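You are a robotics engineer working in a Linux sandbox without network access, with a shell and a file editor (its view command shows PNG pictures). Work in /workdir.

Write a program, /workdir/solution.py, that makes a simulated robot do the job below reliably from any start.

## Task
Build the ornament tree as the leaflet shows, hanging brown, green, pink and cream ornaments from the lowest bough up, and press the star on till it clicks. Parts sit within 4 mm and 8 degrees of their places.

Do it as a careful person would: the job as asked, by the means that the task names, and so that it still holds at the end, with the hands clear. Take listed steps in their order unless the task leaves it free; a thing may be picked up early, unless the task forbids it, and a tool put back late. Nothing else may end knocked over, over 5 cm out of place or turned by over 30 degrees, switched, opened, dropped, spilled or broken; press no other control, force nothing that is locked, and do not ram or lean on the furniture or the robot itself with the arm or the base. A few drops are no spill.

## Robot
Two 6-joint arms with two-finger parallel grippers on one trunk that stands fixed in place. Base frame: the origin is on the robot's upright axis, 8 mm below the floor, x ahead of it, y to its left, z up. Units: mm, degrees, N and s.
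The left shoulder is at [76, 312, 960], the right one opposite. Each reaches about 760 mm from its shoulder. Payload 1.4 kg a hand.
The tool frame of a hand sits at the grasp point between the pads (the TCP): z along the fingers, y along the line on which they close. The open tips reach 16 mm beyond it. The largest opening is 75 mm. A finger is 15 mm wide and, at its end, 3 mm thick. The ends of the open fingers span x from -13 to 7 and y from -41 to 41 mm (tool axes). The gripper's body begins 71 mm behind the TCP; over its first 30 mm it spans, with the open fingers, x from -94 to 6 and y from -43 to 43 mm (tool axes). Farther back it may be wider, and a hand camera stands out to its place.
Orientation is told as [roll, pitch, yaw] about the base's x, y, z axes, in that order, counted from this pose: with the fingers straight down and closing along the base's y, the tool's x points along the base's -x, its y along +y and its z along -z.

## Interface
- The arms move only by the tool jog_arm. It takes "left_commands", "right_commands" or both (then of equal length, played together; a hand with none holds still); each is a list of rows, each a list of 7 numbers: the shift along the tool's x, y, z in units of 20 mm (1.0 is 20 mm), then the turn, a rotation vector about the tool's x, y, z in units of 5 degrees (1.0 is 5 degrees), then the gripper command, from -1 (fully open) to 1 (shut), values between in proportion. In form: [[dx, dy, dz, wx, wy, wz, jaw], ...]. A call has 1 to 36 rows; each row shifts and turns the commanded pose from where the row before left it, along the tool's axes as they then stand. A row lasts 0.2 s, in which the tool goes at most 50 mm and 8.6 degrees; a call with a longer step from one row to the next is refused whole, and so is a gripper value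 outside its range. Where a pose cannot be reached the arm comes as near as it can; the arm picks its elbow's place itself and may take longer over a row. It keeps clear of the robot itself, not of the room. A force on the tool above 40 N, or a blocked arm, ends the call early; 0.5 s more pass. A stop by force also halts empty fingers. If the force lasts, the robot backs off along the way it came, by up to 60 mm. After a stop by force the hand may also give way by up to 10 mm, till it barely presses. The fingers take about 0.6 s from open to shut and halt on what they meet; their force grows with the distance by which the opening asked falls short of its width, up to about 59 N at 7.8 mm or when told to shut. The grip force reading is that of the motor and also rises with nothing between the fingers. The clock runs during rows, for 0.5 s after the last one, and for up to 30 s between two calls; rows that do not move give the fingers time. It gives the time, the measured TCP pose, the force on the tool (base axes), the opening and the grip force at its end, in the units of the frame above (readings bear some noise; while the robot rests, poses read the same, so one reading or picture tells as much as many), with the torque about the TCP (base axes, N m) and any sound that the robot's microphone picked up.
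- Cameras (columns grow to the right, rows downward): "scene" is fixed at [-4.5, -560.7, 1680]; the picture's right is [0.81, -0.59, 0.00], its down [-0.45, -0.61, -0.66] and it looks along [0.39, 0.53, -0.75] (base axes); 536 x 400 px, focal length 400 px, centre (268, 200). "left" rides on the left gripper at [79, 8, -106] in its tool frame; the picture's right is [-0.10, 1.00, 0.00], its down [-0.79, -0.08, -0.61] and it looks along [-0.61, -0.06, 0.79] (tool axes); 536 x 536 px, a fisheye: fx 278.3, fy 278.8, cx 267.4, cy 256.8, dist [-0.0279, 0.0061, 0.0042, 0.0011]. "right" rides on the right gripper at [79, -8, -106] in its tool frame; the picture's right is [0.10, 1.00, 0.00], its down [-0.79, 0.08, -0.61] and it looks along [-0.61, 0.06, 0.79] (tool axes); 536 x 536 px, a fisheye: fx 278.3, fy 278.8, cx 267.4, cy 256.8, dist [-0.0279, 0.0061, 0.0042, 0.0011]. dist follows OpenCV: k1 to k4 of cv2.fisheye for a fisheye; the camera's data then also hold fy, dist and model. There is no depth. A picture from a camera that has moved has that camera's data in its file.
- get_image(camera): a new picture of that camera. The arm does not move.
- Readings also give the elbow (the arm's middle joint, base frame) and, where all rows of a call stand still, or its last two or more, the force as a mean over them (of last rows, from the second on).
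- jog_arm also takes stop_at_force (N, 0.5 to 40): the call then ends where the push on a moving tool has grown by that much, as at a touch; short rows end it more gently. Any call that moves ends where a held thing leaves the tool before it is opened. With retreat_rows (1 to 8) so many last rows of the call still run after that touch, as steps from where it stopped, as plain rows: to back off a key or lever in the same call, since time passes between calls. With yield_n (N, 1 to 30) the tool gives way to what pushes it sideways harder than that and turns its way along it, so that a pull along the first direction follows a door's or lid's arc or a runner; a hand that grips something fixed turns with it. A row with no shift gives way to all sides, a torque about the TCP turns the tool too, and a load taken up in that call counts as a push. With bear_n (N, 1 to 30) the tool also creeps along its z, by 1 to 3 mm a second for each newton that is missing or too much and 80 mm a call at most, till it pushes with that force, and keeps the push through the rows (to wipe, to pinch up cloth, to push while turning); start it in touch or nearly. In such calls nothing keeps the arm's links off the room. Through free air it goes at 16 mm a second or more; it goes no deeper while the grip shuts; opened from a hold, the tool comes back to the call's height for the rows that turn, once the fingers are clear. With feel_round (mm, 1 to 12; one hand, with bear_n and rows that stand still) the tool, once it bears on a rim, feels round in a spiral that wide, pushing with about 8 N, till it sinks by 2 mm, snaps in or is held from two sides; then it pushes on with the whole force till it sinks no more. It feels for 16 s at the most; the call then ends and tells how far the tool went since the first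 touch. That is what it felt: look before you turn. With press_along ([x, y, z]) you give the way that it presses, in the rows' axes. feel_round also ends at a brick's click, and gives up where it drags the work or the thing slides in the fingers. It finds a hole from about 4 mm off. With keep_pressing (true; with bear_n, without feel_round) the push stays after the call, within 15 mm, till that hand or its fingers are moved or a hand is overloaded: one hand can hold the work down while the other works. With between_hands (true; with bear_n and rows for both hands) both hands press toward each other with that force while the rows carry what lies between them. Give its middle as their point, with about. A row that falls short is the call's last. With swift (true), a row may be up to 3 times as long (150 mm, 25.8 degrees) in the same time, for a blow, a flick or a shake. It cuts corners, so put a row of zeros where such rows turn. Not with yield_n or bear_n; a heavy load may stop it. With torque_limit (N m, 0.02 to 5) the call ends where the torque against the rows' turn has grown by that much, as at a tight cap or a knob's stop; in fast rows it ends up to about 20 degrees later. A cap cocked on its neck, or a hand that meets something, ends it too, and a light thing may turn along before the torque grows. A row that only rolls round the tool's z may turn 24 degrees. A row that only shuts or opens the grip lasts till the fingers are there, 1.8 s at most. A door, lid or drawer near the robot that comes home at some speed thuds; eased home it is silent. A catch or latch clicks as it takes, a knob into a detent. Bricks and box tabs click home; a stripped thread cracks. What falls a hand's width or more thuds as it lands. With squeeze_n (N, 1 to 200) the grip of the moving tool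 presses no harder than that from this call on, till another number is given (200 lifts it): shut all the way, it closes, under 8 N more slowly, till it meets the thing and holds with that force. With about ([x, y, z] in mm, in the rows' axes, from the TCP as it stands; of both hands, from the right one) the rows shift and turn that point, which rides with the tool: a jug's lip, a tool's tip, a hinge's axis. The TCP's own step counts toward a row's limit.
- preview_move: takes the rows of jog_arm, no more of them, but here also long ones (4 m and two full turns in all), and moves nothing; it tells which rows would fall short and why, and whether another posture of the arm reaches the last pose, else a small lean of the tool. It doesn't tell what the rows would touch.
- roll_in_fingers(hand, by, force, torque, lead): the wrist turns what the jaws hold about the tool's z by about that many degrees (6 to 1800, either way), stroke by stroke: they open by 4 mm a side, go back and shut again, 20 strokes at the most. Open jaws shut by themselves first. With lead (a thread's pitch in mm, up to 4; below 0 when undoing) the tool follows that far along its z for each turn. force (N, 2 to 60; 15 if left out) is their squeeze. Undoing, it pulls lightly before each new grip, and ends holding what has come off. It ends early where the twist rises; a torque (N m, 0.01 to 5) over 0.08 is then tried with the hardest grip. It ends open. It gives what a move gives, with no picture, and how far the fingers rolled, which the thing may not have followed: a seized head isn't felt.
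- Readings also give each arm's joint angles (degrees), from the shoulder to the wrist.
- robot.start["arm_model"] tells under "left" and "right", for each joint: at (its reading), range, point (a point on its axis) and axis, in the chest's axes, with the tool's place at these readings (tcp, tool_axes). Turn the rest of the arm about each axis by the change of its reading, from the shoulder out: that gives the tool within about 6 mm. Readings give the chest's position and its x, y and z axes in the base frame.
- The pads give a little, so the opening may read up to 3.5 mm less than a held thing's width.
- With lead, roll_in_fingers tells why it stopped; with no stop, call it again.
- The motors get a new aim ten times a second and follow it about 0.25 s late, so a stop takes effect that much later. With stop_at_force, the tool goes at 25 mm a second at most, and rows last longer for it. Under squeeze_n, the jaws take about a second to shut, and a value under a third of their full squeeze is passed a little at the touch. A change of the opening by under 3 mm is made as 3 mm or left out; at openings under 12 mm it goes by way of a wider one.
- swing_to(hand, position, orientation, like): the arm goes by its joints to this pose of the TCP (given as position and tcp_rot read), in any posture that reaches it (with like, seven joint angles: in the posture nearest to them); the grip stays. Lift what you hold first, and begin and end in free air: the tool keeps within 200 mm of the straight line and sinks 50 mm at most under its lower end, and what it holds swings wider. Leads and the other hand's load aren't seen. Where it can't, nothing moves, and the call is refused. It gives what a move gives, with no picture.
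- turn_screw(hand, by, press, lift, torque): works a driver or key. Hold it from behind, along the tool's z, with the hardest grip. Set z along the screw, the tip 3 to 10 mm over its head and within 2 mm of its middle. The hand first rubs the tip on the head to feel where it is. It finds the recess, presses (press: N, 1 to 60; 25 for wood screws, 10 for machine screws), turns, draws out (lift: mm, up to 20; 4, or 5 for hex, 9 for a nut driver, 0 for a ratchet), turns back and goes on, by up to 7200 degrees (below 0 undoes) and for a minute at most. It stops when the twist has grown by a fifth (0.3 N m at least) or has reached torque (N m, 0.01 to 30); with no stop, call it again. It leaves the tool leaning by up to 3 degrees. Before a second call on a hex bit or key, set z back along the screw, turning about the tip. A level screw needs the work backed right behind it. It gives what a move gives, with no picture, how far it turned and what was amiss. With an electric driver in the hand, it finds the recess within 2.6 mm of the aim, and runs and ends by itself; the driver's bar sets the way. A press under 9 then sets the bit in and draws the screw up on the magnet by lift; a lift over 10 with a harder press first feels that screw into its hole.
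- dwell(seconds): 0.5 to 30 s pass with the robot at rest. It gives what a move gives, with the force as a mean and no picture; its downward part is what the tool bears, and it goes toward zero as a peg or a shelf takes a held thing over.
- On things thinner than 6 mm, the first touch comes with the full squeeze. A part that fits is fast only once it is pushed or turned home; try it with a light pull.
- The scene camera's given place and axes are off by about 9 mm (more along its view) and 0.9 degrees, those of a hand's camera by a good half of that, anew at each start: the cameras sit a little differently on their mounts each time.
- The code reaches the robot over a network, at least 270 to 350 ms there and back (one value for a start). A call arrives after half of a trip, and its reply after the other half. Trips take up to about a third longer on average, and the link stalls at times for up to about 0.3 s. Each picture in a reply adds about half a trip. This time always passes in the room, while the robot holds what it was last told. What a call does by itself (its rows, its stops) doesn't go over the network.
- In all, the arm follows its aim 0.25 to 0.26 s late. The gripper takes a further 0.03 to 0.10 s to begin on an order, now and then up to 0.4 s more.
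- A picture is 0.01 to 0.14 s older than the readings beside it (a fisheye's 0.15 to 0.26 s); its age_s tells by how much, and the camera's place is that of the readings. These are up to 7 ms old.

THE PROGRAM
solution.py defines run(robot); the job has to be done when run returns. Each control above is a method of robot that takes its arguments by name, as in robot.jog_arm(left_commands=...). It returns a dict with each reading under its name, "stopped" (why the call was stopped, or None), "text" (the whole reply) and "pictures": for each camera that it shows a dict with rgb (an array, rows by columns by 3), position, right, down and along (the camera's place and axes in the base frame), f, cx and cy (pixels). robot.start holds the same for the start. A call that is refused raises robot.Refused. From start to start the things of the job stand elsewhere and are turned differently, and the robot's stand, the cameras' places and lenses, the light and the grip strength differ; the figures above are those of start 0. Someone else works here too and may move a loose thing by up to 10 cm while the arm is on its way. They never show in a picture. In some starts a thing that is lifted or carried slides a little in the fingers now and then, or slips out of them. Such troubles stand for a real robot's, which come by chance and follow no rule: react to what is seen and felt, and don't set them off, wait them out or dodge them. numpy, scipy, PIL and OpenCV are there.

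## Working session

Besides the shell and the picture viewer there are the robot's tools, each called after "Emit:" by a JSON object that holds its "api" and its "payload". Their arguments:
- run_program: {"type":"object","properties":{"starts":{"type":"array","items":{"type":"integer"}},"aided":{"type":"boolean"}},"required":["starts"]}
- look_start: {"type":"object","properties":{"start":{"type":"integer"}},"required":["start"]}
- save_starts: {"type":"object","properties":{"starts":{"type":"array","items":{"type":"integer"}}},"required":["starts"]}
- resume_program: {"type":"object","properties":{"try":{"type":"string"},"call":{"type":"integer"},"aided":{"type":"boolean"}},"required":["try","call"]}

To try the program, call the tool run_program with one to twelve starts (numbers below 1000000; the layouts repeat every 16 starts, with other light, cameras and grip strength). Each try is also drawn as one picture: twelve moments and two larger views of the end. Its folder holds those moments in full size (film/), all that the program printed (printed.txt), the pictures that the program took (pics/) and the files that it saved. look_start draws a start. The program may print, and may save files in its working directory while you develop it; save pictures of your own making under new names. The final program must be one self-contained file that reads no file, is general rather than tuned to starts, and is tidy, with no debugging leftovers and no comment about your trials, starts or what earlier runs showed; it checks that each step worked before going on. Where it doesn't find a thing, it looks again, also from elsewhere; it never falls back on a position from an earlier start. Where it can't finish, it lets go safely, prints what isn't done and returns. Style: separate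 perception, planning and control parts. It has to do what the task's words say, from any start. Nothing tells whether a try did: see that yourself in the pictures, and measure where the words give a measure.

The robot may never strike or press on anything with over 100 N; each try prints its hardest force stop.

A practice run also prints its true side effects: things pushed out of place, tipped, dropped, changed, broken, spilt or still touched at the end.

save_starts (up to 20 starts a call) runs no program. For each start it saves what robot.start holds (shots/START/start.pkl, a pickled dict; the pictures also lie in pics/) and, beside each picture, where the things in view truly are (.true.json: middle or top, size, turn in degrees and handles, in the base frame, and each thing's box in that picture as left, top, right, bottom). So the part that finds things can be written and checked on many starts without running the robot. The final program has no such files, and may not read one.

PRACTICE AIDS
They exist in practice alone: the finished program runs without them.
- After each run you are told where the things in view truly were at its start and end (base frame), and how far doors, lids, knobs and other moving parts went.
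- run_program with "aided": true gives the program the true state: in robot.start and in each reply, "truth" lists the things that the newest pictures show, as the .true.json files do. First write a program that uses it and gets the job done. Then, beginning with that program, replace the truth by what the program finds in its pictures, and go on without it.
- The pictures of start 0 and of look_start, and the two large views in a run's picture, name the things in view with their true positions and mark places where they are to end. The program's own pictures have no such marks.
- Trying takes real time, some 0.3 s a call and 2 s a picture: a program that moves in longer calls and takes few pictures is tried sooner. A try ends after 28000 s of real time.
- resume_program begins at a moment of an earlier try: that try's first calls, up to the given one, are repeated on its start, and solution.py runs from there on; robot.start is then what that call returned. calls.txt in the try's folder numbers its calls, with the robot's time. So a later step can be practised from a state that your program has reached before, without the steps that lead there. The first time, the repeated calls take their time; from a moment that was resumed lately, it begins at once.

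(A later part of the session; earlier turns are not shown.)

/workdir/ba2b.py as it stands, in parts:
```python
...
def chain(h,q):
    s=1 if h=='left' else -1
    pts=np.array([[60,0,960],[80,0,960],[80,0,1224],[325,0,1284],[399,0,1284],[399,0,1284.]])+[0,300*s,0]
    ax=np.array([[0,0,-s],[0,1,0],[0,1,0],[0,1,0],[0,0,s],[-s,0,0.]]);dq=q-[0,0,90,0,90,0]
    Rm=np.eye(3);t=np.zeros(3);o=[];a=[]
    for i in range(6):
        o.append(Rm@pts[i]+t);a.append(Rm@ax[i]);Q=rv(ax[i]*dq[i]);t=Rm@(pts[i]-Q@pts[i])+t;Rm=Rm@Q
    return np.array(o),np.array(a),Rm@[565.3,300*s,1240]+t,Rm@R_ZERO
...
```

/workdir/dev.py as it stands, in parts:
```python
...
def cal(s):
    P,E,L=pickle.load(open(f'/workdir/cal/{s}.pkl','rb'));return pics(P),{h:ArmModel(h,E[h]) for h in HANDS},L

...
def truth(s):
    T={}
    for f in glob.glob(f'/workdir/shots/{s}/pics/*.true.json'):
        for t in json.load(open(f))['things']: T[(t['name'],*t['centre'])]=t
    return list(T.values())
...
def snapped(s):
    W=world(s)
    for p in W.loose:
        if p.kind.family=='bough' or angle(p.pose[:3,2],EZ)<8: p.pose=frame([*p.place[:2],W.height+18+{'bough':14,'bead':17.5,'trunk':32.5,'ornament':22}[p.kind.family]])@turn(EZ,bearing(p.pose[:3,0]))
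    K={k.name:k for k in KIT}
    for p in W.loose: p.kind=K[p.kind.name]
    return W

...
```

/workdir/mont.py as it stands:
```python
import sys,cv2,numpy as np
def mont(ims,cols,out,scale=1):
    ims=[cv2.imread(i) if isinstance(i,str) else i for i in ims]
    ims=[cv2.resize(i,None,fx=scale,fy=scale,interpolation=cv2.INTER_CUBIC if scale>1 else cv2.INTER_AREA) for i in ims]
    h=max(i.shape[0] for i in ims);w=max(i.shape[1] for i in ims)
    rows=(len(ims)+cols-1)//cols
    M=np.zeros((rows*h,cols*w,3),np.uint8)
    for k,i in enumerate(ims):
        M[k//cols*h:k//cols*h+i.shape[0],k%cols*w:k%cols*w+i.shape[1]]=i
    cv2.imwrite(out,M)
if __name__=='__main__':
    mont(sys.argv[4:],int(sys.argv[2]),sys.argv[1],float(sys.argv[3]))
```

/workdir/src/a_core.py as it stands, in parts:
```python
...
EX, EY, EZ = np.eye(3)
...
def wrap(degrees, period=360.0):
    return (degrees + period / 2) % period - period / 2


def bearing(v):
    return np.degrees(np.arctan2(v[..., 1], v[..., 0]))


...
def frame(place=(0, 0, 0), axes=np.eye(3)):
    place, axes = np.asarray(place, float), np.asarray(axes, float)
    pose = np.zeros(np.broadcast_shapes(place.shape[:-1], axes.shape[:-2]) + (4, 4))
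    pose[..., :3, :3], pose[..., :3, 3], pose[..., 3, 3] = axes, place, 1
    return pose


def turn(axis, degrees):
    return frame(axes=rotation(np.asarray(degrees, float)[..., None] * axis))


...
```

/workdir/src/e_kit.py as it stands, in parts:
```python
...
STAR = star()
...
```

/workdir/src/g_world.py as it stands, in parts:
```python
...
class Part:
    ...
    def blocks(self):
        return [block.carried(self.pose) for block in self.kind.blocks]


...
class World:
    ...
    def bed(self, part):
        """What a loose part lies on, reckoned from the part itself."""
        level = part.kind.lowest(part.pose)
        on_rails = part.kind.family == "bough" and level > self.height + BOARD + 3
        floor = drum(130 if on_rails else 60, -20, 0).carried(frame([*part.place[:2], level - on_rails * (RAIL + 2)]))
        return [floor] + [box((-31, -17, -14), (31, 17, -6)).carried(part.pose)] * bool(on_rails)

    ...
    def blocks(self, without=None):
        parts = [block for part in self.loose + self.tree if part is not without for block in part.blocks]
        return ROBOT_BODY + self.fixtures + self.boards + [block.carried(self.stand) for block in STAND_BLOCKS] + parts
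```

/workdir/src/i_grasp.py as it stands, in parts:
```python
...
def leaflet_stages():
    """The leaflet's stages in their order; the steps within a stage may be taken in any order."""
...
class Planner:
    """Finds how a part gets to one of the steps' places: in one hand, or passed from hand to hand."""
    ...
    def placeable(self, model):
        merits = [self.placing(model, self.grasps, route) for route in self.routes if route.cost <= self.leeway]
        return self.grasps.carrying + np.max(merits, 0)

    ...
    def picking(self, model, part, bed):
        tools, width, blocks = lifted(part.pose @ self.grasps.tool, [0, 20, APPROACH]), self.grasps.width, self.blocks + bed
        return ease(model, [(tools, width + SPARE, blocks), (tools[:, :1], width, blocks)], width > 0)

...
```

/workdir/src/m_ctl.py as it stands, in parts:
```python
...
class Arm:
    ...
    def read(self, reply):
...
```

```bash
cd /workdir && cat src/i_grasp.py src/m_ctl.py
```

```text
# =============================================================================
# Planning: grasps, hand-overs and places
# =============================================================================

SPARE = 11.0
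HOVER = 12.0
APPROACH = 45.0
WIGGLE = 4.0
STAR_PUSHES = (3, 6, 9, 13, 17, 21, 25, 29, 33)


@dataclass
class Grasps:
    """Tool poses in a part's frame, the widths that they grip, and how good they are for carrying and for placing."""

    tool: np.ndarray
    width: np.ndarray
    carrying: np.ndarray
    placing: np.ndarray

    def __getitem__(self, index):
        return Grasps(self.tool[index], self.width[index], self.carrying[index], self.placing[index])


def hand_gaps(side, tools, openings, blocks):
    """The least distance from the blocks of a hand at each of the tool poses."""
    least, steps = np.zeros(len(tools)), np.round(openings / 2) * 2
    for opening in np.unique(steps):
        chosen = np.flatnonzero(steps == opening)
        for batch in np.array_split(chosen, len(chosen) // 2000 + 1):
            least[batch] = gaps(carried_spheres(tools[batch], hand_spheres(side, opening)), blocks).min(-1)
    return least


@cache
def grasps_for(kind):
    """Random grasps of a kind of part, in which the hand touches it only with the pads."""
    random, count = np.random.default_rng(0), {"bough": 40000, "star": 24000}.get(kind.family, 10000)
    spin, depth, style = random.uniform([0, 2, 0], [360, 7, 1], (count, 3)).T
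    spot, (slant, carrying, placing) = np.zeros((count, 3)), np.zeros((3, count))
    if kind.family == "bough":
        length, flat, askew = kind.shape.wires[0][0, 0], style < 0.2, style > 0.4
        spot[:, 0] = random.uniform(8 - length, length - 8, count) * np.where(askew, 1, random.random(count))
        spin = random.choice([0, 180], count)
        slant = askew * random.uniform(-40, 40, count) + flat * random.choice([-90, 90], count)
        across, lean = np.interp(abs(spot[:, 0]), [16, length], [25, 13]), np.radians(abs(slant))
        width = across * np.cos(lean) + 12 * np.sin(lean)
        # A slanted grip holds two opposite edges, of which one lies deeper between the fingers.
        stagger = askew * abs(across * np.sin(lean) - 12 * np.cos(lean))
        depth = depth + 5 * ~flat - stagger / 2 * (lean > 0.2)
        carrying = -abs(spot[:, 0]) / np.where(flat, 80, 20) - askew * (1 + lean * 4)
        # Held by its edges, a bough would pivot in the fingers and jam on the post.
        placing = np.where(flat, -abs(spot[:, 0]) / 20, -np.inf)
    elif kind.family == "trunk":
        spot[:, 2] = random.uniform(-18, 23, count)
        width, carrying = 34 - 0.16 * spot[:, 2], -abs(spot[:, 2]) / 60
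    elif kind.family == "bead":
        width = np.full(count, 31.0)
    elif kind.family == "star":
        # By the tube, by the faces, from notch to notch, or from a point to the opposite notch.
        style, point = np.digitize(style, [0.35, 0.5, 0.75]), 72 * random.integers(5, size=count)
        point, outward = point * (style > 1), np.choose(style, [random.uniform(-40, -32, count), random.uniform(0, 8, count), -12.5, 4])
        spot = outward[:, None] * (rotation(point[:, None] * EY) @ EZ)
        over = random.choice([0, 180], count)
        spin, slant = np.choose(style, [spin, over, 90, 90]), np.choose(style, [0, 0, point + over, point + over + 90])
        width, depth = np.choose(style, [20.0, 10, 35, 50]), depth + np.choose(style, [5, 4, 6, 6])
        carrying, placing = np.choose(style, [0, 0, -2, -3]), np.choose(style, [0, -1, -np.inf, -np.inf])
    else:
        slant, width = random.normal(0, 4 if "drop" in kind.name else 30, count), np.full(count, 44.0)
        carrying = -abs(slant) / 90
    tool = frame(spot) @ turn(EZ, spin) @ turn(EX, slant) @ turn(EY, random.uniform(0, 360, count)) @ frame(-depth[:, None] * EZ)
    return Grasps(tool, width, carrying - (depth / 16) ** 2, placing)[hand_gaps(1, tool, width + 6, kind.blocks) > 0]


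def lifted(tool, heights):
    """The tool drawn upward within the plane of its fingers."""
    closing = tool[..., :3, 1]
    return frame(np.asarray(heights, float)[:, None] * unit(EZ - closing * closing[..., 2:])[..., None, :]) @ tool[..., None, :, :]


def withdrawn(tool, distances):
    return tool[..., None, :, :] @ frame(-np.asarray(distances, float)[:, None] * EZ)


def ease(model, legs, wanted, strict=True):
    """How easily an arm runs through legs (tool poses by grasp, openings, blocks), for the wanted grasps."""
    least_slack, least_room = (5, 1) if strict else (1.5, -2)
    slack, room = np.where(wanted, 99.0, -99.0), np.full(len(wanted), FAR)
    for tools, _, _ in legs:
        left = slack > least_slack
        slack[left] = np.minimum(slack[left], model.slack(model.solve(tools[left])).min(-1))
    for tools, openings, blocks in legs:
        steps = np.round(openings / 4) * 4
        for k, opening in itertools.product(range(tools.shape[1]), np.unique(steps)):
            left = (slack > least_slack) & (room > least_room) & (steps == opening)
            if left.any():
                room[left] = np.minimum(room[left], Space(model, blocks, opening).clearance(model.solve(tools[left, k])))
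    merit = -5 / np.maximum(slack, 1) - 3 / np.maximum(room + 1, 1)
    return np.where((slack > least_slack) & (room > least_room), merit, -np.inf)


def varied(tools, merit, count, apart=25.0):
    """Indices of the best tool poses that differ clearly from each other."""
    merit, chosen = merit.copy(), []
    marks = apply(tools, np.array([[0, 0, 0], [0, 0, -70], [70, 0, -70]]))
    while len(chosen) < count and merit.max() > -np.inf:
        chosen.append(merit.argmax())
        merit[norm(marks - marks[chosen[-1]]).max(-1) < apart] = -np.inf
    return np.array(chosen, int)


@dataclass(eq=False)
class Step:
    """One part's way onto the tree, as its poses in the stand's frame; an ornament's step names that of its bough."""

    kind: Kind
    way: np.ndarray
    limb: "Step" = None

    def variants(self):
        """(cost, way): the way itself, and makeshifts that leave the part to swing or slide into its place."""
        if self.kind.family == "ornament":
            ring = frame(RING_HEIGHT * EZ)
            return [(norm(turns) / 8, self.way @ ring @ frame(axes=rotation(turns)) @ inverse(ring))
                    for turns in itertools.product((0, 20, -20, 40, -40), (0, 20, -20), (0, 22, -22))]
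        heights = {"bough": (0, 25, 70, 130), "star": (0,)}.get(self.kind.family, (0, 25))
        return [(height / 25, raised(self.way, [0, 0, height])) for height in heights
                if height < self.way[1, 2, 3] - self.way[2, 2, 3] - 12]


@dataclass
class Route:
    step: Step
    way: np.ndarray
    cost: float


def hook_way(limb):
    """An ornament's poses in a bough's frame: before the hook's tip, round its dip, and hanging."""
    _, dip, tip = limb.shape.wires[0]
    return frame(np.array([tip + [HOVER, 0, -1], dip + [1, 0, 3], dip - (RING_RADIUS - 2) * EZ]) - RING_HEIGHT * EZ)


def leaflet_stages():
    """The leaflet's stages in their order; the steps within a stage may be taken in any order."""
    stages, height = [], DOME - POST
    for level, (limb, trinket) in enumerate(zip(BOUGHS, ORNAMENTS)):
        for kind in (BEAD if level else TRUNK, limb):
            way = frame((np.array([[PIN + HOVER], [0], [height]]) + kind.height / 2) * EZ) @ turn(EZ, 90 * level)
            stages.append([Step(kind, way)])
            height += kind.height
        stages.append([Step(trinket, way[-1] @ end @ hook_way(limb), stages[-1][0]) for end in limb.alike])
    return stages + [[Step(STAR, frame((np.array([[PIN + HOVER], [PIN], [0]]) + STAR_TUBE) * EZ))]]


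@dataclass
class Meeting:
    """A hand-over: the giver's posture and the taker's grasp."""

    merit: float
    joints: np.ndarray
    grasp: Grasps


class Planner:
    """Finds how a part gets to one of the steps' places: in one hand, or passed from hand to hand."""

    def __init__(self, models, steps, stand, blocks, table, random, leeway=0.0):
        self.models, self.kind, self.blocks, self.table, self.random = models, steps[0].kind, blocks, table, random
        self.stand, self.leeway, self.grasps = stand, leeway, grasps_for(self.kind)
        routes = [Route(step, way @ alike, cost) for step in steps for cost, way in step.variants() for alike in self.kind.alike]
        self.routes = sorted(routes, key=lambda route: route.cost)
        self.placeable, self.offers = cache(self.placeable), cache(self.offers)

    def partner(self, model):
        return self.models[model is self.models[0]]

    def placing(self, model, grasps, route, strict=True):
        """For each grasp, the merit of taking the part along a route and letting go of it."""
        way = self.stand @ route.way
        dense = np.concatenate([way[:1]] + [straight(a, b, 25) for a, b in itertools.pairwise(way)])[::-1]
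        wanted = grasps.placing > -np.inf
        if self.kind is STAR:
            pressing = model.solve(way[-1] @ grasps.tool)
            wanted &= model.slack(pressing + STAR_PUSHES[-1] * model.give(pressing)) > 3 * strict
        elif self.kind.family == "ornament":
            wanted &= gaps(carried_spheres(dense, self.kind.spheres[:1]), self.blocks).min() > -5
        else:
            dense = np.concatenate([dense, way[1] @ turn(EZ, [WIGGLE, -WIGGLE])])
        leaving = withdrawn(way[-1] @ grasps.tool, [0, 15, 30, APPROACH])
        legs = [(dense @ grasps.tool[:, None], grasps.width, self.blocks),
                (leaving, grasps.width + SPARE, self.blocks + Part(self.kind, way[-1]).blocks)]
        return grasps.placing - route.cost + ease(model, legs, wanted, strict)

    def placeable(self, model):
        merits = [self.placing(model, self.grasps, route) for route in self.routes if route.cost <= self.leeway]
        return self.grasps.carrying + np.max(merits, 0)

    def route_for(self, model, grasp):
        """The best route for an arm that holds the part like this; None if there is none."""
        best, chosen = -np.inf, None
        for route in self.routes:
            if route.cost < min(-best, self.leeway + 3) and (merit := self.placing(model, grasp, route, strict=False)[0]) > best:
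                best, chosen = merit, route
        return chosen

    def offers(self, model, count=2500):
        """Postures in which an arm may hold a part out to the other one, and their merits."""
        places = self.random.uniform([300, -130, 880], [540, 130, 1160], (count, 3))
        pitch, roll, spin = self.random.uniform([-135, -80, -112], [0, 80, 112], (count, 3)).T
        joints = model.solve(frame(places) @ tool_axes(bearing(places - model.base[:3, 3]), pitch, roll) @ turn(EZ, spin))
        inland = (self.table.half - abs(apply(inverse(self.table.pose), places)))[:, :2].min(1)
        merit = -5 / np.maximum(model.slack(joints), 1) + np.minimum(inland - 200, 0) / 150 - (places[:, 2] - 880) / 600
        good = Space(model, self.blocks).clearance(joints) > 25
        return joints[good], merit[good]

    def finger_room(self, giver, held, taken):
        """The least gap between the two hands as the taker comes in and the giver draws back."""
        between, room = inverse(held.tool) @ taken.tool, FAR
        for opening, back, ahead in ((0, 0, (0, 20, APPROACH)), (SPARE, 0, (0,)), (SPARE, 20, (0,)), (SPARE, APPROACH, (0,))):
            hand = [Cluster(carried_spheres(frame(-back * EZ), hand_spheres(giver.side, round(held.width[0] + opening))))]
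            for distance in ahead:
                tools = between @ frame(-distance * EZ)
                room = np.minimum(room, hand_gaps(-giver.side, tools, taken.width + SPARE - opening, hand))
        return room

    def meetings(self, giver, held, merit):
        """Hand-overs from a grasp to grasps of the other hand with the given merits, the better ones first."""
        taker, (postures, offer_merit) = self.partner(giver), self.offers(giver)
        chosen = varied(self.grasps.tool, merit, 250, 12)
        room = self.finger_room(giver, held, self.grasps[chosen])
        chosen, merit = chosen[room > 4], merit[chosen[room > 4]] - 6 / room[room > 4]
        load = carried_spheres(inverse(held.tool[0]), self.kind.spheres)
        parts, giving = giver.tool(postures) @ inverse(held.tool[0]), Space(giver, self.blocks, held.width[0], load)
        for k in varied(self.grasps.tool[chosen], merit, 40) if len(chosen) else ():
            taken = self.grasps[chosen[k:k + 1]]
            tools = withdrawn(parts @ taken.tool[0], [0, APPROACH])
            slack = taker.slack(taker.solve(tools)).min(-1)
            total = np.where(slack > 8, merit[k] + offer_merit - 5 / np.maximum(slack, 1), -np.inf)
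            for p in np.argsort(-total)[:min(5, np.count_nonzero(slack > 8))]:
                taking, joints = Space(taker, self.blocks), taker.solve(tools[p])
                spheres, (links, hand) = taking.spheres(taker.links(joints)), giving.obstacles(postures[p])
                leaving = giver.solve(withdrawn(giver.tool(postures[p]), [0, APPROACH]))
                if min(giving.clearance(leaving).min(), taking.clearance(joints).min(),
                       gaps(spheres, [links]).min(), gaps(spheres[:, :ARM_SPHERES], [hand]).min()) > 18:
                    yield Meeting(total[p], postures[p], taken)
                    break

    def meeting(self, giver, held, twice=True):
        """The best hand-over after which the taker can place the part, or else pass it back for that."""
        taker = self.partner(giver)
        found = list(itertools.islice(self.meetings(giver, held, self.placeable(taker)), 4))
        if twice and not found:
            for meeting in itertools.islice(self.meetings(giver, held, self.grasps.carrying + self.grasps.placing), 8):
                if second := self.meeting(taker, meeting.grasp, twice=False):
                    found.append(Meeting(meeting.merit + second.merit, meeting.joints, meeting.grasp))
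        return max(found, key=lambda meeting: meeting.merit, default=None)

    def picking(self, model, part, bed):
        tools, width, blocks = lifted(part.pose @ self.grasps.tool, [0, 20, APPROACH]), self.grasps.width, self.blocks + bed
        return ease(model, [(tools, width + SPARE, blocks), (tools[:, :1], width, blocks)], width > 0)

    def pick(self, part, bed):
        """(merit, arm model, grasp) for taking up a loose part with as few hand-overs as may be; None if there is none."""
        picking = {model: self.picking(model, part, bed) for model in self.models}
        direct = {model: merit + self.placeable(model) for model, merit in picking.items() if merit.max() > -np.inf}
        options = [(merit.max(), model, merit.argmax()) for model, merit in direct.items() if merit.max() > -np.inf]
        for twice in (False, True):
            if max((merit for merit, _, _ in options), default=-np.inf) > (-np.inf if twice else -5):
                break
            for model, merit in picking.items():
                for k in varied(self.grasps.tool, merit + self.grasps.carrying, 2 if twice else 6):
                    if meeting := self.meeting(model, self.grasps[[k]], twice):
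                        options.append((merit[k] + self.grasps.carrying[k] + meeting.merit, model, k))
        if options:
            merit, model, k = max(options, key=lambda option: option[0])
            return merit, model, self.grasps[[k]]


def building_ease(models, world, stand, random):
    """How easily the arms reach all places of a tree that is turned like this stand."""
    blocks, total = world.blocks(), 0.0
    for step in itertools.chain(*leaflet_stages()):
        if step.kind.family in ("bough", "ornament"):
            planner = Planner(models, [step], stand, blocks, world.table, random)
            total += max(*(planner.placeable(model).max() for model in models), -10)
            if step.kind.family == "ornament" and gaps(carried_spheres(stand @ step.way, step.kind.spheres), world.blocks()).min() < 0:
                total -= 50
        blocks = blocks + Part(step.kind, stand @ step.way[-1]).blocks
    return total


def unloading(model, load, opening, blocks, table, random, count=6000):
    """A tool pose in which a held part all but rests on a free spot of the table."""
    kind = load.kind
    spots = apply(table.pose, random.uniform(-1, 1, (count, 3)) * (table.half - 90) * [1, 1, 0] + table.half * EZ)
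    tilt, drop = random.exponential(8, count), 2 + random.exponential(6, count)
    poses = turn(EZ, random.uniform(0, 360, count)) @ turn(EX, tilt) @ turn(EZ, random.uniform(0, 360, count))
    poses = poses @ random.choice(kind.rests.reshape(-1, 4, 4), count) @ random.choice(kind.alike, count)
    poses = frame(spots) @ raised(poses, drop - kind.lowest(poses))
    room = gaps(carried_spheres(poses, kind.spheres), [block for block in blocks if block is not table]).min(-1)
    tools = poses @ inverse(load.pose)
    legs = [(np.concatenate([lifted(tools, [0, APPROACH]), withdrawn(tools, [APPROACH])], 1), np.full(count, opening + SPARE), blocks)]
    merit = ease(model, legs, room > 10) + room / 15 - tilt / 8 - drop / 5
    if merit.max() == -np.inf:
        raise Setback(f"found no place to put the {kind.name} down")
    return tools[merit.argmax()]


# =============================================================================
# Control
# =============================================================================

def stated_tool(reply, hand):
    axes = Rotation.from_euler("xyz", reply[hand + "_tcp_rot"], degrees=True).as_matrix()
    return frame(reply[hand + "_position"], axes @ np.diag([-1.0, 1, -1]))


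class Arm:
    """One arm, commanded in true poses; its load is a part in the tool frame."""

    def __init__(self, robot, hand):
        self.robot, self.hand = robot, hand
        self.nominal, self.model = ArmModel(hand), ArmModel(hand)
        self.mount = inverse(stated_tool(robot.start, hand)) @ stated_camera(robot.start["pictures"][hand])
        self.jaw, self.load, self.grasp, self.clicked = -1.0, None, None, False
        self.read(robot.start)
        # The pose last commanded, and the twist by which it leads the tool when nothing touches.
        self.aim, self.lead = self.stated, np.zeros(6)

    def read(self, reply):
        self.reply = reply
        self.stated = stated_tool(reply, self.hand)
        self.readings = self.nominal.solve(self.stated)
        if np.isnan(self.readings).any():
            self.readings = np.delete(reply[self.hand + "_joint angles"], 2)
        self.opening = reply[self.hand + "_grip_width"]
        self.force = np.array(reply[self.hand + "_force"])

    @property
    def joints(self):
        return self.model.joints(self.readings)

    @property
    def tool(self):
        return self.model.tool(self.joints)

    @property
    def hold(self):
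        """The grasp as it has turned out."""
        return Grasps(inverse(self.load.pose)[None], np.array([self.opening]), np.zeros(1), self.grasp.placing)

    def space(self, blocks):
        load = carried_spheres(self.load.pose, self.load.kind.spheres) if self.load else np.zeros((0, 4))
        return Space(self.model, blocks, self.opening, load)

    @property
    def obstacles(self):
        return self.space([]).obstacles(self.joints)

    def jog(self, rows, **options):
        """One call; tells whether it ran to its end."""
        try:
            self.read(self.robot.jog_arm(**{self.hand + "_commands": rows}, **options))
        except self.robot.Refused as refusal:
            raise Setback(f"a move of the {self.hand} arm was refused") from refusal
        text = self.reply["text"]
        self.clicked |= bool(re.search("heard:.*(snap|click)", text))
        through = not self.reply["stopped"] and "out of reach" not in text
        for row in np.array(rows):
            self.aim = self.aim @ frame(20 * row[:3], rotation(5 * row[3:6])) if through else self.stated
        if self.load and (self.opening < 0.4 * self.grasp.width[0] or "left the tool" in text):
            kind, self.load = self.load.kind, None
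            raise Setback(f"the {kind.name} slipped out of the {self.hand} hand")
        return through

    def still(self, count):
        return [[0.0] * 6 + [self.jaw]] * count

    def rows(self, poses, push):
        joints = self.model.solve(np.asarray(poses))
        if np.isnan(joints).any():
            raise Setback("a pose is out of reach")
        rows, last = [], self.aim
        readings = self.model.readings(joints) + np.reshape(push, (-1, 1)) * self.model.give(joints)
        for goal in nudged(self.nominal.tool(readings), self.lead):
            for pose in straight(last, goal, 48, 8.4):
                step, last = inverse(last) @ pose, pose
                rows.append(np.r_[step[:3, 3] / 20, rotation_vector(step) / 5, self.jaw].tolist())
        return rows

    def feel(self, poses, push=0.0, rest=0, **options):
        """Runs through poses in touch with something, pressing down by push; tells whether nothing stopped it."""
        rows = self.rows(poses, push) + self.still(rest)
        return all(self.jog(rows[k:k + 36], **options) for k in range(0, len(rows), 36))

    def follow(self, poses, rest=0, touching=False):
        if not touching:
            if norm(twist_between(self.stated, self.aim) / [6, 6, 6, 1.2, 1.2, 1.2]) > 1:
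                self.aim = self.stated
            self.lead = twist_between(self.stated, self.aim)
        if not self.feel(poses, rest=rest):
            raise Setback(f"the {self.hand} arm was held up on its way")

    def move(self, *poses, step=8.0, **options):
        legs = itertools.pairwise([self.tool, *poses])
        self.follow(np.concatenate([straight(start, end, step, step / 2) for start, end in legs]), **options)

    def reach(self, *poses, step=8.0):
        """Moves through free air and makes up for what the soft joints fall short by."""
        self.move(*poses, step=step)
        for _ in range(2):
            short = twist_between(self.tool, poses[-1])
            if 1.4 < norm(short) < 7:
                self.move(nudged(self.tool, 0.7 * short))

    def open_to(self, width):
        self.jaw = max(1 - width / 37.5, -1)
        self.jog(self.still(1))

    def shut(self, force):
        self.jaw = 1.0
        self.jog(self.still(1), squeeze_n=force)

    def picture(self):
        data = self.robot.get_image(camera=self.hand)["pictures"][self.hand]
        return Picture(self.hand, data, self.mount, self.opening, self.model)
```

```bash
cd /workdir && cat src/n_crew.py src/o_scout.py src/x.py; cat dev.py lg.sh dm.py
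```

```text
class Crew:
    """Both arms, moving and looking clear of each other and of all that is known."""

    def __init__(self, robot):
        self.arms = [Arm(robot, hand) for hand in HANDS]
        self.random = np.random.default_rng(0)
        self.world, self.views = None, []

    def other(self, arm):
        return self.arms[arm is self.arms[0]]

    @property
    def holder(self):
        return next((arm for arm in self.arms if arm.load), None)

    def nearest(self, place):
        """The free arm that is nearest to a place."""
        return min(self.arms, key=lambda arm: (bool(arm.load), norm(arm.model.base[:3, 3] - place)))

    def blocks(self, without=None):
        return self.world.blocks(without) if self.world else ROBOT_BODY + UNEXPLORED

    def make_room(self, arm, postures):
        """Parks the other arm if it is idle and stands near any of these postures."""
        other = self.other(arm)
        if not other.load and gaps(arm.space([]).spheres(arm.model.links(postures)), other.obstacles).min() < 16:
            self.travel(other, PARKED)

    def travel(self, arm, joints):
        if abs(arm.joints - joints).max() > 0.2:
            path = arm.space(self.blocks() + self.other(arm).obstacles).path(arm.joints, joints)
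            arm.follow(arm.model.tool(path), rest=1)

    def go(self, arm, joints):
        self.make_room(arm, np.linspace(arm.joints, joints, 12)[2:])
        self.travel(arm, joints)

    def unfold(self):
        for arm in self.arms:
            arm.move(frame([*arm.tool[:2, 3], 1065]) @ tool_axes(0, -25), step=16)
        for arm in self.arms:
            self.travel(arm, PARKED)

    def look(self, arm, points, rate, without=None, distance=160.0, keep_off=()):
        """A picture of some points, from a direction that rate likes."""
        other = self.other(arm)
        space = arm.space([*self.blocks(), *keep_off, *(other.obstacles if other.load else [])])
        screens = self.blocks(without) + (Space(other.model, [], other.opening).obstacles(other.joints) if other.load else [])
        joints = viewpoint(space, arm.joints, points, screens, rate, self.random, distance)
        if not other.load and in_sight(points, apply(arm.model.tool(joints), CAMERA)[None], other.obstacles)[0] < 1:
            self.travel(other, PARKED)
        self.go(arm, joints)
        return arm.picture()


# =============================================================================
# The job: looking
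# =============================================================================

def telling_points(part):
    """The points of a part that tell most about how it is turned."""
    if part.kind.family == "ornament":
        return apply(part.pose, part.kind.shape.wires[0][:-1:8])
    if part.kind.family == "star":
        return apply(part.pose, np.array([[0, 0, -STAR_TUBE], [0, 0, -30], [15, 0, 0], [-15, 0, 0]]))
    return apply(part.pose, part.kind.shape.holes[int(part.pose[2, 2] < 0)])


class Scout(Crew):
    """Takes the pictures that keep the knowledge of the table up to date."""

    def overview(self, jitter):
        """Pictures of the whole table, from postures that differ from the usual ones by up to the jitter."""
        pictures = []
        for arm in self.arms:
            self.go(arm, PARKED)
        for arm in self.arms:
            if not arm.load:
                arm.open_to(75)
                postures = SURVEY + self.random.uniform(-jitter, jitter, SURVEY.shape) * [1, 0.3, 0.3, 0.3, 1, 1]
                for joints in postures[arm.space(self.blocks()).clearance(postures) > 0]:
                    self.travel(arm, joints)
                    pictures.append(arm.picture())
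                self.travel(arm, PARKED)
        return pictures

    def survey(self, jitter):
        """Calibrates the arms and finds all that is on the table."""
        self.unfold()
        pictures = self.overview(jitter)
        models = {hand: ArmModel(hand) for hand in HANDS}
        calibration = Calibration(pictures, models)
        stand, views = find_stand(pictures)
        calibration.level(np.degrees(np.cross(EZ, stand[:3, 2])), views)
        self.world = World(pictures, calibration.cloud, find_stand(pictures)[0])
        for arm in self.arms:
            arm.model = models[arm.hand]
        for kind in KIT:
            self.follow_up(kind, pictures)

    def follow_up(self, kind, pictures):
        """Looks closely at whatever might be a missing part of a kind."""
        world = self.world
        for _, part in world.suspects(kind, pictures, 6)[:3] if world.missing(kind) > 0 else ():
            if world.missing(kind) and world.vacant(part.place):
                world.loose.append(part)
                self.examine(part)

    def two_views(self, part, points, slope, distance):
        def sloping(toward):
            return -abs(angle(toward, EZ) - slope) / 15

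        arm = self.nearest(part.place)
        first = self.look(arm, points, sloping, part, distance)
        seen = first.eye - part.place
        return [first, self.look(arm, points, lambda toward: sloping(toward) / 3 - abs(angle(toward, seen) - 45) / 12, part, distance)]

    def examine(self, part):
        return self.world.examine(part, self.two_views(part, np.vstack([telling_points(part), [part.place] * 2]), 20, 160))

    def find(self, kind):
        """A loose part of a kind, freshly examined; it is looked for anew if it is not where it was."""
        world = self.world
        for jitter in (0, 4, 12):
            if jitter:
                pictures = self.overview(jitter)
                world.take_stock(pictures)
                self.follow_up(kind, pictures)
            parts = [part for part in world.loose if part.kind is kind]
            if parts:
                part = min(parts, key=lambda part: (part.refusals, norm(part.place - world.stand[:3, 3])))
                if self.examine(part):
                    return part
        raise Setback(f"found no {kind.name}")

    def circle_post(self, distance):
        """Pictures of the post from four directions that differ in how they meet its faces."""
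        points, bearings, pictures = apply(self.world.stand, np.array([[0, 0, 0], [0, 0, -50]])), [], []

        def novelty(toward):
            apart = np.min([abs(wrap(bearing(toward) - seen, 90)) for seen in bearings], 0, initial=22)
            return apart / 8 - abs(toward[:, 2] - 0.35)

        for _ in range(4):
            pictures.append(self.look(self.nearest(points[0]), points, novelty, distance=distance))
            bearings.append(bearing(pictures[-1].eye - points[0]))
        return pictures

    def study_post(self):
        """Measures the stand from near by; it is looked for anew if it is not where it was."""
        world = self.world
        distance = 220 if len(world.built) > 1 else 140
        if not world.square_up(self.circle_post(distance)):
            world.stand = upright(find_stand(self.overview(4), world.tree_guess().shape)[0])
            if not world.square_up(self.circle_post(distance)):
                raise Setback("the post is not to be seen")

    def side_view(self, arm, points=(), keep_off=()):
        """The other hand's picture of a held part, across the holding hand's view and unlike the views of it so far."""
        held = Part(arm.load.kind, arm.tool @ arm.load.pose)
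        own, axis = unit(apply(arm.tool, CAMERA) - held.place), held.pose[:3, 2] * np.sign(held.pose[2, 2])
        steep = {"trunk": 0.7, "bead": 0.7, "bough": 0.55}.get(held.kind.family, 0.35)

        def rate(toward):
            repeats = sum(np.exp(-(angle(toward, seen) / 25) ** 2) for seen in self.views)
            return -2 * (toward @ own) ** 2 - 12 * steep * (toward @ axis - steep) ** 2 - 2 * repeats

        picture = self.look(self.other(arm), np.vstack([telling_points(held), *points]), rate, keep_off=keep_off)
        self.views.append(picture.eye - held.place)
        return picture

    def confirm(self, step):
        """Tells whether a step's part is in its place."""
        world = self.world
        part = Part(step.kind, world.stand @ step.way[-1])
        world.loose.append(part)
        try:
            slope = {"bough": 40, "trunk": 80}.get(step.kind.family, 65)
            pictures = self.two_views(part, apply(part.pose, spread_out(step.kind.corners, 6)), slope, 190)
        finally:
            world.loose.remove(part)
        return world.confirm(step, pictures)

    def review(self):
        """Looks over the ornaments once more, and takes those that no longer hang off the list of built parts."""
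        world, pictures = self.world, self.circle_post(260)
        for step in [step for step in world.built if step.kind.family == "ornament"]:
            del world.built[step]
            if not world.confirm(step, pictures):
                self.confirm(step)


import pickle,time,sys
np.set_printoptions(precision=2,suppress=True,linewidth=170)
PICS=[];JOGS=[]
_jog=Arm.jog
def _j(self,rows,**o):
    try: return _jog(self,rows,**o)
    finally:
        r=self.reply;odd=[l for l in r['text'].splitlines() if l.strip() and not l.startswith(('stops so far','left_','right_','chest','time_s','left joints','right joints'))]
        print(f"{'!!' if odd else '  '}{r['time_s']:.0f} {self.hand[0]} n{len(rows)}",o or '',self.tool[:3,3].round(1),'lead',twist_between(self.stated,self.aim).round(1),'F',self.force.round(),'w',self.opening,' '.join(odd)[:300])
Arm.jog=_j
_pic=Arm.picture
def _p(self):
    p=_pic(self);p.n=len(PICS);p.errors=self.model.errors;p.load=self.load and (self.load.kind.name,self.load.pose);PICS.append(0);pickle.dump([p.__dict__],open(f'p{p.n}.pkl','wb'));return p
Arm.picture=_p
_sv=Scout.survey
def _s(self,j):
    _sv(self,j);W=self.world;print('SURVEY',round(time.process_time()),W.stand[:3,3],{k.name:W.missing(k) for k in KIT if W.missing(k)})
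Scout.survey=_s
_cf=World.confirm
def _c(self,step,ps):
    r=_cf(self,step,ps);pickle.dump(dict(stand=self.stand,built=[(p.kind.name,p.pose) for p in self.built.values()],loose=[(p.kind.name,p.pose) for p in self.loose],height=self.height,blocks=[[b.__dict__ for b in x] for x in (self.fixtures,self.boards)]),open(f'w{len(self.built)}.pkl','wb'));return r
World.confirm=_c
NS=[0]
def shot(gs,views,c,half=45,name=''):
    ims=[]
    for p in views:
        u=p.project(c);h=half*278/norm(c-p.eye);s=-150/h;M=np.array([[s,0,150-s*u[0]],[0,s,150-s*u[1]]]);im=cv2.warpAffine(cv2.convertScaleAbs(p.rgb[...,::-1],alpha=1.3),M,(300,300),flags=cv2.INTER_CUBIC)
        for k,g in enumerate(gs):
            for m in visible_marks(g,gs,p):
                for x in p.project(apply(g.pose,m[1]))*s+M[:,2]: cv2.circle(im,tuple(int(v) for v in np.round(x*4)),3,[(0,0,255),(255,255,0),(255,0,255),(0,255,0)][k%4],-1,cv2.LINE_AA,2)
        cv2.putText(im,f'{NS[0]} {name} {p.hand[0]}{p.n}',(3,14),0,0.45,(255,255,255));ims.append(im)
    cv2.imwrite(f'd{NS[0]:03d}.png',np.hstack(ims));print('shot',NS[0],name,' | '.join(f'{g.support:.2f} '+' '.join(f'{k}{v:.2f}' for k,v in g.seen.items()) for g in gs if g.seen));NS[0]+=1
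_fit=fit;LAST={}
def fit(gs,ps,*a,**k):
    v=_fit(gs,ps,*a,**k);f=sys._getframe(1).f_code.co_name
    if f=='fit_load': shot(gs,v,gs[0].pose[:3,3],55,sys._getframe(3).f_code.co_name)
    elif f=='best_fit': LAST[id(gs[0])]=v
    return v
_bf=best_fit
def best_fit(r,ps,*a,**k):
    LAST.clear();p0=r[0].pose;g=_bf(r,ps,*a,**k);f=sys._getframe(1).f_code.co_name
    if f not in('fit_load','best_of','find_stand'): shot([g],LAST[id(g)],g.pose[:3,3],55,f)
    print('   rivals',np.array([x.merit for x in r]),twist_between(p0,g.pose).round(1));return g
_fl=fit_load
def fit_load(load,*a,**k):
    p0=load.pose;r=_fl(load,*a,**k);print('   inhand',twist_between(p0,load.pose).round(1));return r
PATIENCE=3
import os
os.environ['OMP_NUM_THREADS']='1';os.environ['OPENBLAS_NUM_THREADS']='1'
import time,glob,pickle,json,sys
for _f in sorted(glob.glob('/workdir/src/[a-z]_*.py')): exec(compile(open(_f).read(),_f,'exec'))
np.set_printoptions(precision=2,suppress=True,linewidth=170)
from mont import mont
def rpy_pose(p,r): return frame(p,Rotation.from_euler('xyz',r,degrees=True).as_matrix()@np.diag([-1.,1,-1]))
def mounts(s):
    d=pickle.load(open(f'/workdir/shots/{s}/start.pkl','rb'))
    return {h:inverse(rpy_pose(d[h+'_position'],d[h+'_tcp_rot']))@stated_camera(d['pictures'][h]) for h in HANDS}
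def crop(p,c,half,scale,pts=None,flip=True,gain=1):
    u=p.project(np.asarray(c,float)) if len(c)==3 else np.asarray(c,float);s=-scale if flip else scale;W=int(2*half*scale)
    M=np.array([[s,0,W/2-s*u[0]],[0,s,W/2-s*u[1]]]);im=cv2.warpAffine(cv2.convertScaleAbs(p.rgb[...,::-1],alpha=gain),M,(W,W),flags=cv2.INTER_CUBIC)
    for k,P in enumerate(pts or []):
        P=np.atleast_2d(P);uv=p.project(P) if P.shape[-1]==3 else P
        for x in uv*s+M[:,2]:
            if abs(x).max()<1e4: cv2.circle(im,tuple(int(v) for v in np.round(x*4)),4,[(0,0,255),(255,255,0),(255,0,255),(0,255,0)][k%4],-1,cv2.LINE_AA,2)
    return im
def pics(path):
    out=[]
    for d in pickle.load(open(path,'rb')) if isinstance(path,str) else path:
        p=Picture.__new__(Picture);p.__dict__.update(d);out.append(p)
    return out
def ortho(p,origin,ax,ay,xr,yr,res=0.25,grid=10,gain=1):
    xs=np.arange(xr[0],xr[1],res);ys=np.arange(yr[1],yr[0],-res)
    uv=p.project(np.asarray(origin,float)+xs[None,:,None]*ax+ys[:,None,None]*ay).astype(np.float32)
    im=cv2.remap(cv2.convertScaleAbs(p.rgb[...,::-1],alpha=gain),uv,None,cv2.INTER_CUBIC)
    if grid:
        for x in range(int(np.ceil(xr[0]/grid))*grid,int(xr[1]),grid):
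            for y in range(int(np.ceil(yr[0]/grid))*grid,int(yr[1]),grid):
                cv2.circle(im,(int(round((x-xr[0])/res)),int(round((yr[1]-y)/res))),2 if x%(5*grid)==0 and y%(5*grid)==0 else 1,(0,0,255) if x==0 or y==0 else (255,255,0),-1)
    return im
def cal(s):
    P,E,L=pickle.load(open(f'/workdir/cal/{s}.pkl','rb'));return pics(P),{h:ArmModel(h,E[h]) for h in HANDS},L

def show(gs,p,half=None,size=300,c=None,gain=1.3):
    g=gs[0];c=g.pose[:3,3] if c is None else c;h=(half or 45)*278/norm(c-p.eye)
    return crop(p,c,h,size/2/h,[apply(g.pose,m[1]) for g in gs for m in visible_marks(g,gs,p)],gain=gain)
def truth(s):
    T={}
    for f in glob.glob(f'/workdir/shots/{s}/pics/*.true.json'):
        for t in json.load(open(f))['things']: T[(t['name'],*t['centre'])]=t
    return list(T.values())
def true_places(s,kind,T):
    t=truth(s);st=[x for x in t if 'stand' in x['name']][0];d=T[:3,3]-np.add(st['centre'],[0,0,112.5])
    w=kind.name.split();return [(x['centre']+d,x['yaw'],x['tilt']) for x in t if all(a in x['name'].split() for a in w) and (kind is not TRUNK or 'turned' in x['name'])]
def world(s): return pickle.load(open(f'/workdir/cal/w{s}.pkl','rb'))
def edges(b):
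    if b.cylinder: return apply(b.pose,circle(b.half[0],16)+b.half[2]*EZ)
    c=mirrored(b.half);return apply(b.pose,np.concatenate([np.linspace(p,q,30) for p,q in itertools.combinations(c,2) if (p!=q).sum()==1]))
def snapped(s):
    W=world(s)
    for p in W.loose:
        if p.kind.family=='bough' or angle(p.pose[:3,2],EZ)<8: p.pose=frame([*p.place[:2],W.height+18+{'bough':14,'bead':17.5,'trunk':32.5,'ornament':22}[p.kind.family]])@turn(EZ,bearing(p.pose[:3,0]))
    K={k.name:k for k in KIT}
    for p in W.loose: p.kind=K[p.kind.name]
    return W

KINDS={k.name:k for k in KIT}
def P(run,k): return pics(f'/workdir/runs/{run}/p{k}.pkl')[0]
def pairs(run):
    """(holder picture, other picture) taken one after the other"""
    n=len(glob.glob(f'/workdir/runs/{run}/p[0-9]*.pkl'));A=[P(run,k) for k in range(18,n)];k=0
    while k<len(A)-1:
        a,b=A[k],A[k+1]
        if a.load and not b.load and a.hand!=b.hand and norm(b.eye-a.tool[:3,3])<300 and angle(a.tool[:3,3]-b.eye,b.pose[:3,2])<60: yield a,b;k+=1
        k+=1
#!/bin/bash
# lg.sh RUN START : terse log
grep -v "^  [0-9]\|rivals\|inhand" runs/$1_start$2/log.txt | sed 's/  */ /g;s/\[ /[/g;s/; the commanded pose.*//;s/lead \[[^]]*\] //' | awk '/^shot/{o="#"$2;for(i=4;i<=NF;i++){if($i~/^[0-9]/)o=o" "substr($i,3);else if($i~/^(hole|wire)/)o=o substr($i,1,1) substr($i,7)};printf "%s; ",o;next}/^(=====|!!|Try|Giv)/{printf "\n%s ",$0;next}{printf "%s ",$0}' | cut -c1-${3:-900}
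import sys,glob,cv2,numpy as np
d=sys.argv[1] if not sys.argv[1]=='-' else sorted(glob.glob('runs/*'))[-1]
fs=sorted(glob.glob(d+'/d[0-9]*.png'));sel=sys.argv[2:]
if sel: fs=[f for x in sel for f in (fs[int(x.split(':')[0] or 0):int(x.split(':')[1] or 9999)] if ':' in x else [fs[int(x)]])]
t=[im[:,k:k+300] for im in map(cv2.imread,fs) for k in range(0,im.shape[1],300)][:30];n=min(6,len(t));t+=[0*t[0]]*(-len(t)%n)
cv2.imwrite('v/d.png',np.vstack([np.hstack(t[k:k+n]) for k in range(0,len(t),n)]))
```

```bash
cd /workdir && cat t2.py t11.py par.sh ed.py; ls runs | tail -8; free -m; df -h /workdir | tail -1
```

```text
exec(open('dev.py').read())
M=[ArmModel(h) for h in HANDS];rng=np.random.default_rng(0);N={1:'L',-1:'R'}
FAM=os.environ.get('FAM','tr bo or be st')
for s in map(int,sys.argv[1:]):
  for yaw in (0,90):
    W=snapped(s);t0=time.time();W.stand=frame(W.stand[:3,3])@turn(EZ,yaw+[t for t in truth(s) if 'stand' in t['name']][0]['yaw']);out=[]
    M=list(cal(s)[1].values())
    for stage in leaflet_stages():
      while stage:
        k=stage[0].kind;parts=[p for p in W.loose if p.kind is k];st=stage[0];r='none'
        if parts and k.family[:2] in FAM:
            p=parts[0]
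            for lee in (0,3,6):
                P=Planner(M,stage,W.stand,W.blocks(p),W.table,rng,lee);o=P.pick(p,W.bed(p))
                if o or all(P.picking(m,p,W.bed(p)).max()<-99 for m in M): break
            if o:
                mer,m,g=o;r=N[m.side]
                for _ in range(3):
                    w=P.route_for(m,g)
                    if w: st=w.step;r+='*'*round(w.cost);break
                    me=P.meeting(m,g);m=P.partner(m);g=me.grasp;r+=N[m.side]
                r+=f'{-mer:.0f}'
            else: r='XXX('+''.join(N[m.side] for m in M if P.picking(m,p,W.bed(p)).max()>-99)+'/'+''.join(N[m.side] for m in M if P.placeable(m).max()>-99)+')'
            out.append(k.family[:2]+':'+r)
        if parts: W.loose.remove(parts[0])
        stage.remove(st);W.built[st]=Part(k,st.way[-1])
    print(s,round(time.time()-t0),round(wrap(bearing(W.stand[:3,0]),180)),*out,flush=True)
exec(open('dev.py').read())
ims=[];rng=np.random.default_rng(0)
for s in range(16):
    W=snapped(s);A,M,_=cal(s);M=list(M.values());p=[p for p in W.loose if p.kind is STAR][0];W.loose=[p]
    q=min([q for q in A if angle(p.place-q.eye,q.pose[:3,2])<55 and sample(q.free,q.project(p.place[None]))[0]>0],key=lambda q:norm((q.eye-p.place)*[2,2,1]))
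    im=ortho(q,p.place,-EY,EX,(-75,75),(-75,75),0.6,grid=0,gain=1.2);cv2.putText(im,str(s),(3,16),0,0.6,(255,255,255));ims.append(im)
    Pl=Planner(M,leaflet_stages()[-1],W.stand,W.blocks(p),W.table,rng);w=Pl.grasps.width
    print(s,(p.place-W.height*EZ).round(),'axis',round(bearing(p.pose[:3,2])),round(90-angle(p.pose[:3,2],EZ)),'slope',round(min(angle(p.pose[:3,1],EZ),angle(p.pose[:3,1],-EZ))),[[int((ok&(w==x)).sum()) for x in (20,10,35,50)] for ok in (Pl.picking(m,p,W.bed(p))>-99 for m in M)])
cv2.imwrite('v/a.png',np.vstack([np.hstack(ims[k:k+8]) for k in (0,8)]))
#!/bin/bash
# par.sh script : runs it on layouts 0..15 in two processes
timeout ${2:-560} python3 $1 0 1 2 3 4 5 6 7 > o1 2>&1 & timeout ${2:-560} python3 $1 8 9 10 11 12 13 14 15 > o2 2>&1; wait; cat o1 o2
def sub(f,a,b,n=1):
    f='/workdir/src/'+f;s=open(f).read();assert a in s,(f,a);open(f,'w').write(s.replace(a,b,n))
def between(f,a,b,new):
    f='/workdir/src/'+f;s=open(f).read();i=s.index(a);j=s.index(b,i+1) if b else len(s);open(f,'w').write(s[:i]+new+s[j:])
014_start2
014_start6
015_start12
015_start14
015_start2
015_start6
016_start2
016_start6
               total        used        free      shared  buff/cache   available
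Mem:            3984         364        3116          13         738        3619
Swap:              0           0           0
/dev/vda        252G  5.5G   76G   7% /
```

```bash
cd /workdir && cat > t15.py <<'EOF'
exec(open('dev.py').read())
rng=np.random.default_rng(0);N={1:'L',-1:'R'}
for s in map(int,sys.argv[1:]):
  for yaw in (0,90):
    W=snapped(s);W.stand=frame(W.stand[:3,3])@turn(EZ,yaw+[t for t in truth(s) if 'stand' in t['name']][0]['yaw'])
    M=list(cal(s)[1].values());S=leaflet_stages()
    p=[p for p in W.loose if p.kind is STAR][0];W.loose=[p]
    for st in itertools.chain(*S[:-1]): W.built[st]=Part(st.kind,st.way[-1])
    Pl=Planner(M,S[-1],W.stand,W.blocks(p),W.table,rng);w=Pl.grasps.width
    c=lambda ok:[int((ok&(w==x)).sum()) for x in (20,10,35,50)]
    print(s,round(wrap(bearing(W.stand[:3,0]),180)),W.stand[:3,3].round(),'all',c(w>0),'pick',[c(Pl.picking(m,p,W.bed(p))>-99) for m in M],'place',[c(Pl.placeable(m)>-99)[:2] for m in M],flush=True)
EOF
./par.sh t15.py
```

```text
0 -66 [400. 228. 987.] all [5281, 2353, 2063, 1561] pick [[134, 0, 3, 0], [0, 0, 0, 0]] place [[169, 1084], [47, 191]]
0 24 [400. 228. 987.] all [5281, 2353, 2063, 1561] pick [[137, 0, 1, 3], [0, 0, 0, 0]] place [[191, 776], [93, 395]]
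1 -18 [563. -32. 971.] all [5281, 2353, 2063, 1561] pick [[0, 0, 123, 83], [0, 0, 0, 0]] place [[118, 522], [95, 470]]
1 72 [563. -32. 971.] all [5281, 2353, 2063, 1561] pick [[0, 0, 123, 83], [0, 0, 0, 0]] place [[20, 0], [96, 494]]
2 3 [464. 279. 968.] all [5281, 2353, 2063, 1561] pick [[82, 0, 85, 41], [0, 0, 0, 0]] place [[180, 835], [21, 0]]
2 -87 [464. 279. 968.] all [5281, 2353, 2063, 1561] pick [[82, 0, 85, 41], [0, 0, 0, 0]] place [[65, 0], [43, 158]]
3 73 [445.  11. 983.] all [5281, 2353, 2063, 1561] pick [[54, 0, 136, 65], [0, 0, 0, 0]] place [[69, 0], [158, 676]]
3 -17 [445.  11. 983.] all [5281, 2353, 2063, 1561] pick [[54, 0, 136, 65], [0, 0, 0, 0]] place [[167, 745], [106, 452]]
4 -3 [372. 351. 982.] all [5281, 2353, 2063, 1561] pick [[337, 0, 85, 61], [0, 0, 0, 0]] place [[161, 796], [1, 0]]
4 87 [372. 351. 982.] all [5281, 2353, 2063, 1561] pick [[338, 0, 85, 61], [0, 0, 0, 0]] place [[72, 0], [50, 192]]
5 6 [401. 200. 985.] all [5281, 2353, 2063, 1561] pick [[256, 0, 47, 39], [0, 0, 0, 0]] place [[170, 802], [72, 327]]
5 -84 [401. 200. 985.] all [5281, 2353, 2063, 1561] pick [[248, 0, 47, 39], [0, 0, 0, 0]] place [[105, 0], [84, 408]]
6 -67 [332. 203. 973.] all [5281, 2353, 2063, 1561] pick [[0, 0, 215, 3], [0, 0, 0, 0]] place [[176, 1033], [78, 407]]
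6 23 [332. 203. 973.] all [5281, 2353, 2063, 1561] pick [[0, 0, 215, 3], [0, 0, 0, 0]] place [[175, 841], [112, 506]]
7 -12 [520. 143. 986.] all [5281, 2353, 2063, 1561] pick [[43, 0, 46, 80], [0, 0, 0, 0]] place [[162, 738], [40, 183]]
7 78 [520. 143. 986.] all [5281, 2353, 2063, 1561] pick [[43, 0, 28, 74], [0, 0, 0, 0]] place [[38, 0], [83, 370]]
8 13 [339. 218. 984.] all [5281, 2353, 2063, 1561] pick [[63, 0, 175, 207], [0, 0, 0, 0]] place [[186, 757], [79, 389]]
8 -77 [339. 218. 984.] all [5281, 2353, 2063, 1561] pick [[63, 0, 175, 188], [0, 0, 0, 0]] place [[107, 0], [92, 453]]
9 -47 [458.  35. 985.] all [5281, 2353, 2063, 1561] pick [[17, 0, 229, 307], [0, 0, 4, 4]] place [[163, 748], [27, 0]]
9 43 [458.  35. 985.] all [5281, 2353, 2063, 1561] pick [[23, 0, 232, 307], [0, 0, 4, 4]] place [[47, 0], [148, 674]]
10 31 [464. 196. 970.] all [5281, 2353, 2063, 1561] pick [[160, 0, 147, 244], [0, 0, 0, 0]] place [[196, 713], [109, 459]]
10 -59 [464. 196. 970.] all [5281, 2353, 2063, 1561] pick [[160, 0, 147, 244], [0, 0, 0, 0]] place [[183, 706], [26, 0]]
11 69 [409.  61. 988.] all [5281, 2353, 2063, 1561] pick [[355, 0, 47, 8], [0, 0, 0, 0]] place [[72, 0], [151, 683]]
11 -21 [409.  61. 988.] all [5281, 2353, 2063, 1561] pick [[356, 0, 50, 4], [1, 0, 0, 0]] place [[180, 819], [62, 0]]
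12 70 [566. 128. 970.] all [5281, 2353, 2063, 1561] pick [[77, 0, 0, 6], [0, 0, 0, 0]] place [[25, 0], [81, 359]]
12 -20 [566. 128. 970.] all [5281, 2353, 2063, 1561] pick [[79, 0, 0, 6], [0, 0, 0, 0]] place [[147, 663], [27, 0]]
13 -44 [395. 167. 990.] all [5281, 2353, 2063, 1561] pick [[20, 0, 32, 4], [0, 0, 0, 0]] place [[176, 830], [14, 0]]
13 46 [395. 167. 990.] all [5281, 2353, 2063, 1561] pick [[20, 0, 32, 4], [0, 0, 0, 0]] place [[100, 0], [129, 569]]
14 25 [369. 200. 976.] all [5281, 2353, 2063, 1561] pick [[3, 0, 15, 32], [0, 0, 0, 0]] place [[199, 690], [112, 503]]
14 -65 [369. 200. 976.] all [5281, 2353, 2063, 1561] pick [[3, 0, 14, 32], [0, 0, 0, 0]] place [[200, 878], [64, 268]]
15 10 [465. 169. 982.] all [5281, 2353, 2063, 1561] pick [[398, 0, 119, 41], [0, 0, 0, 0]] place [[180, 794], [90, 377]]
15 -80 [465. 169. 982.] all [5281, 2353, 2063, 1561] pick [[386, 0, 119, 41], [0, 0, 0, 0]] place [[116, 770], [63, 273]]
```

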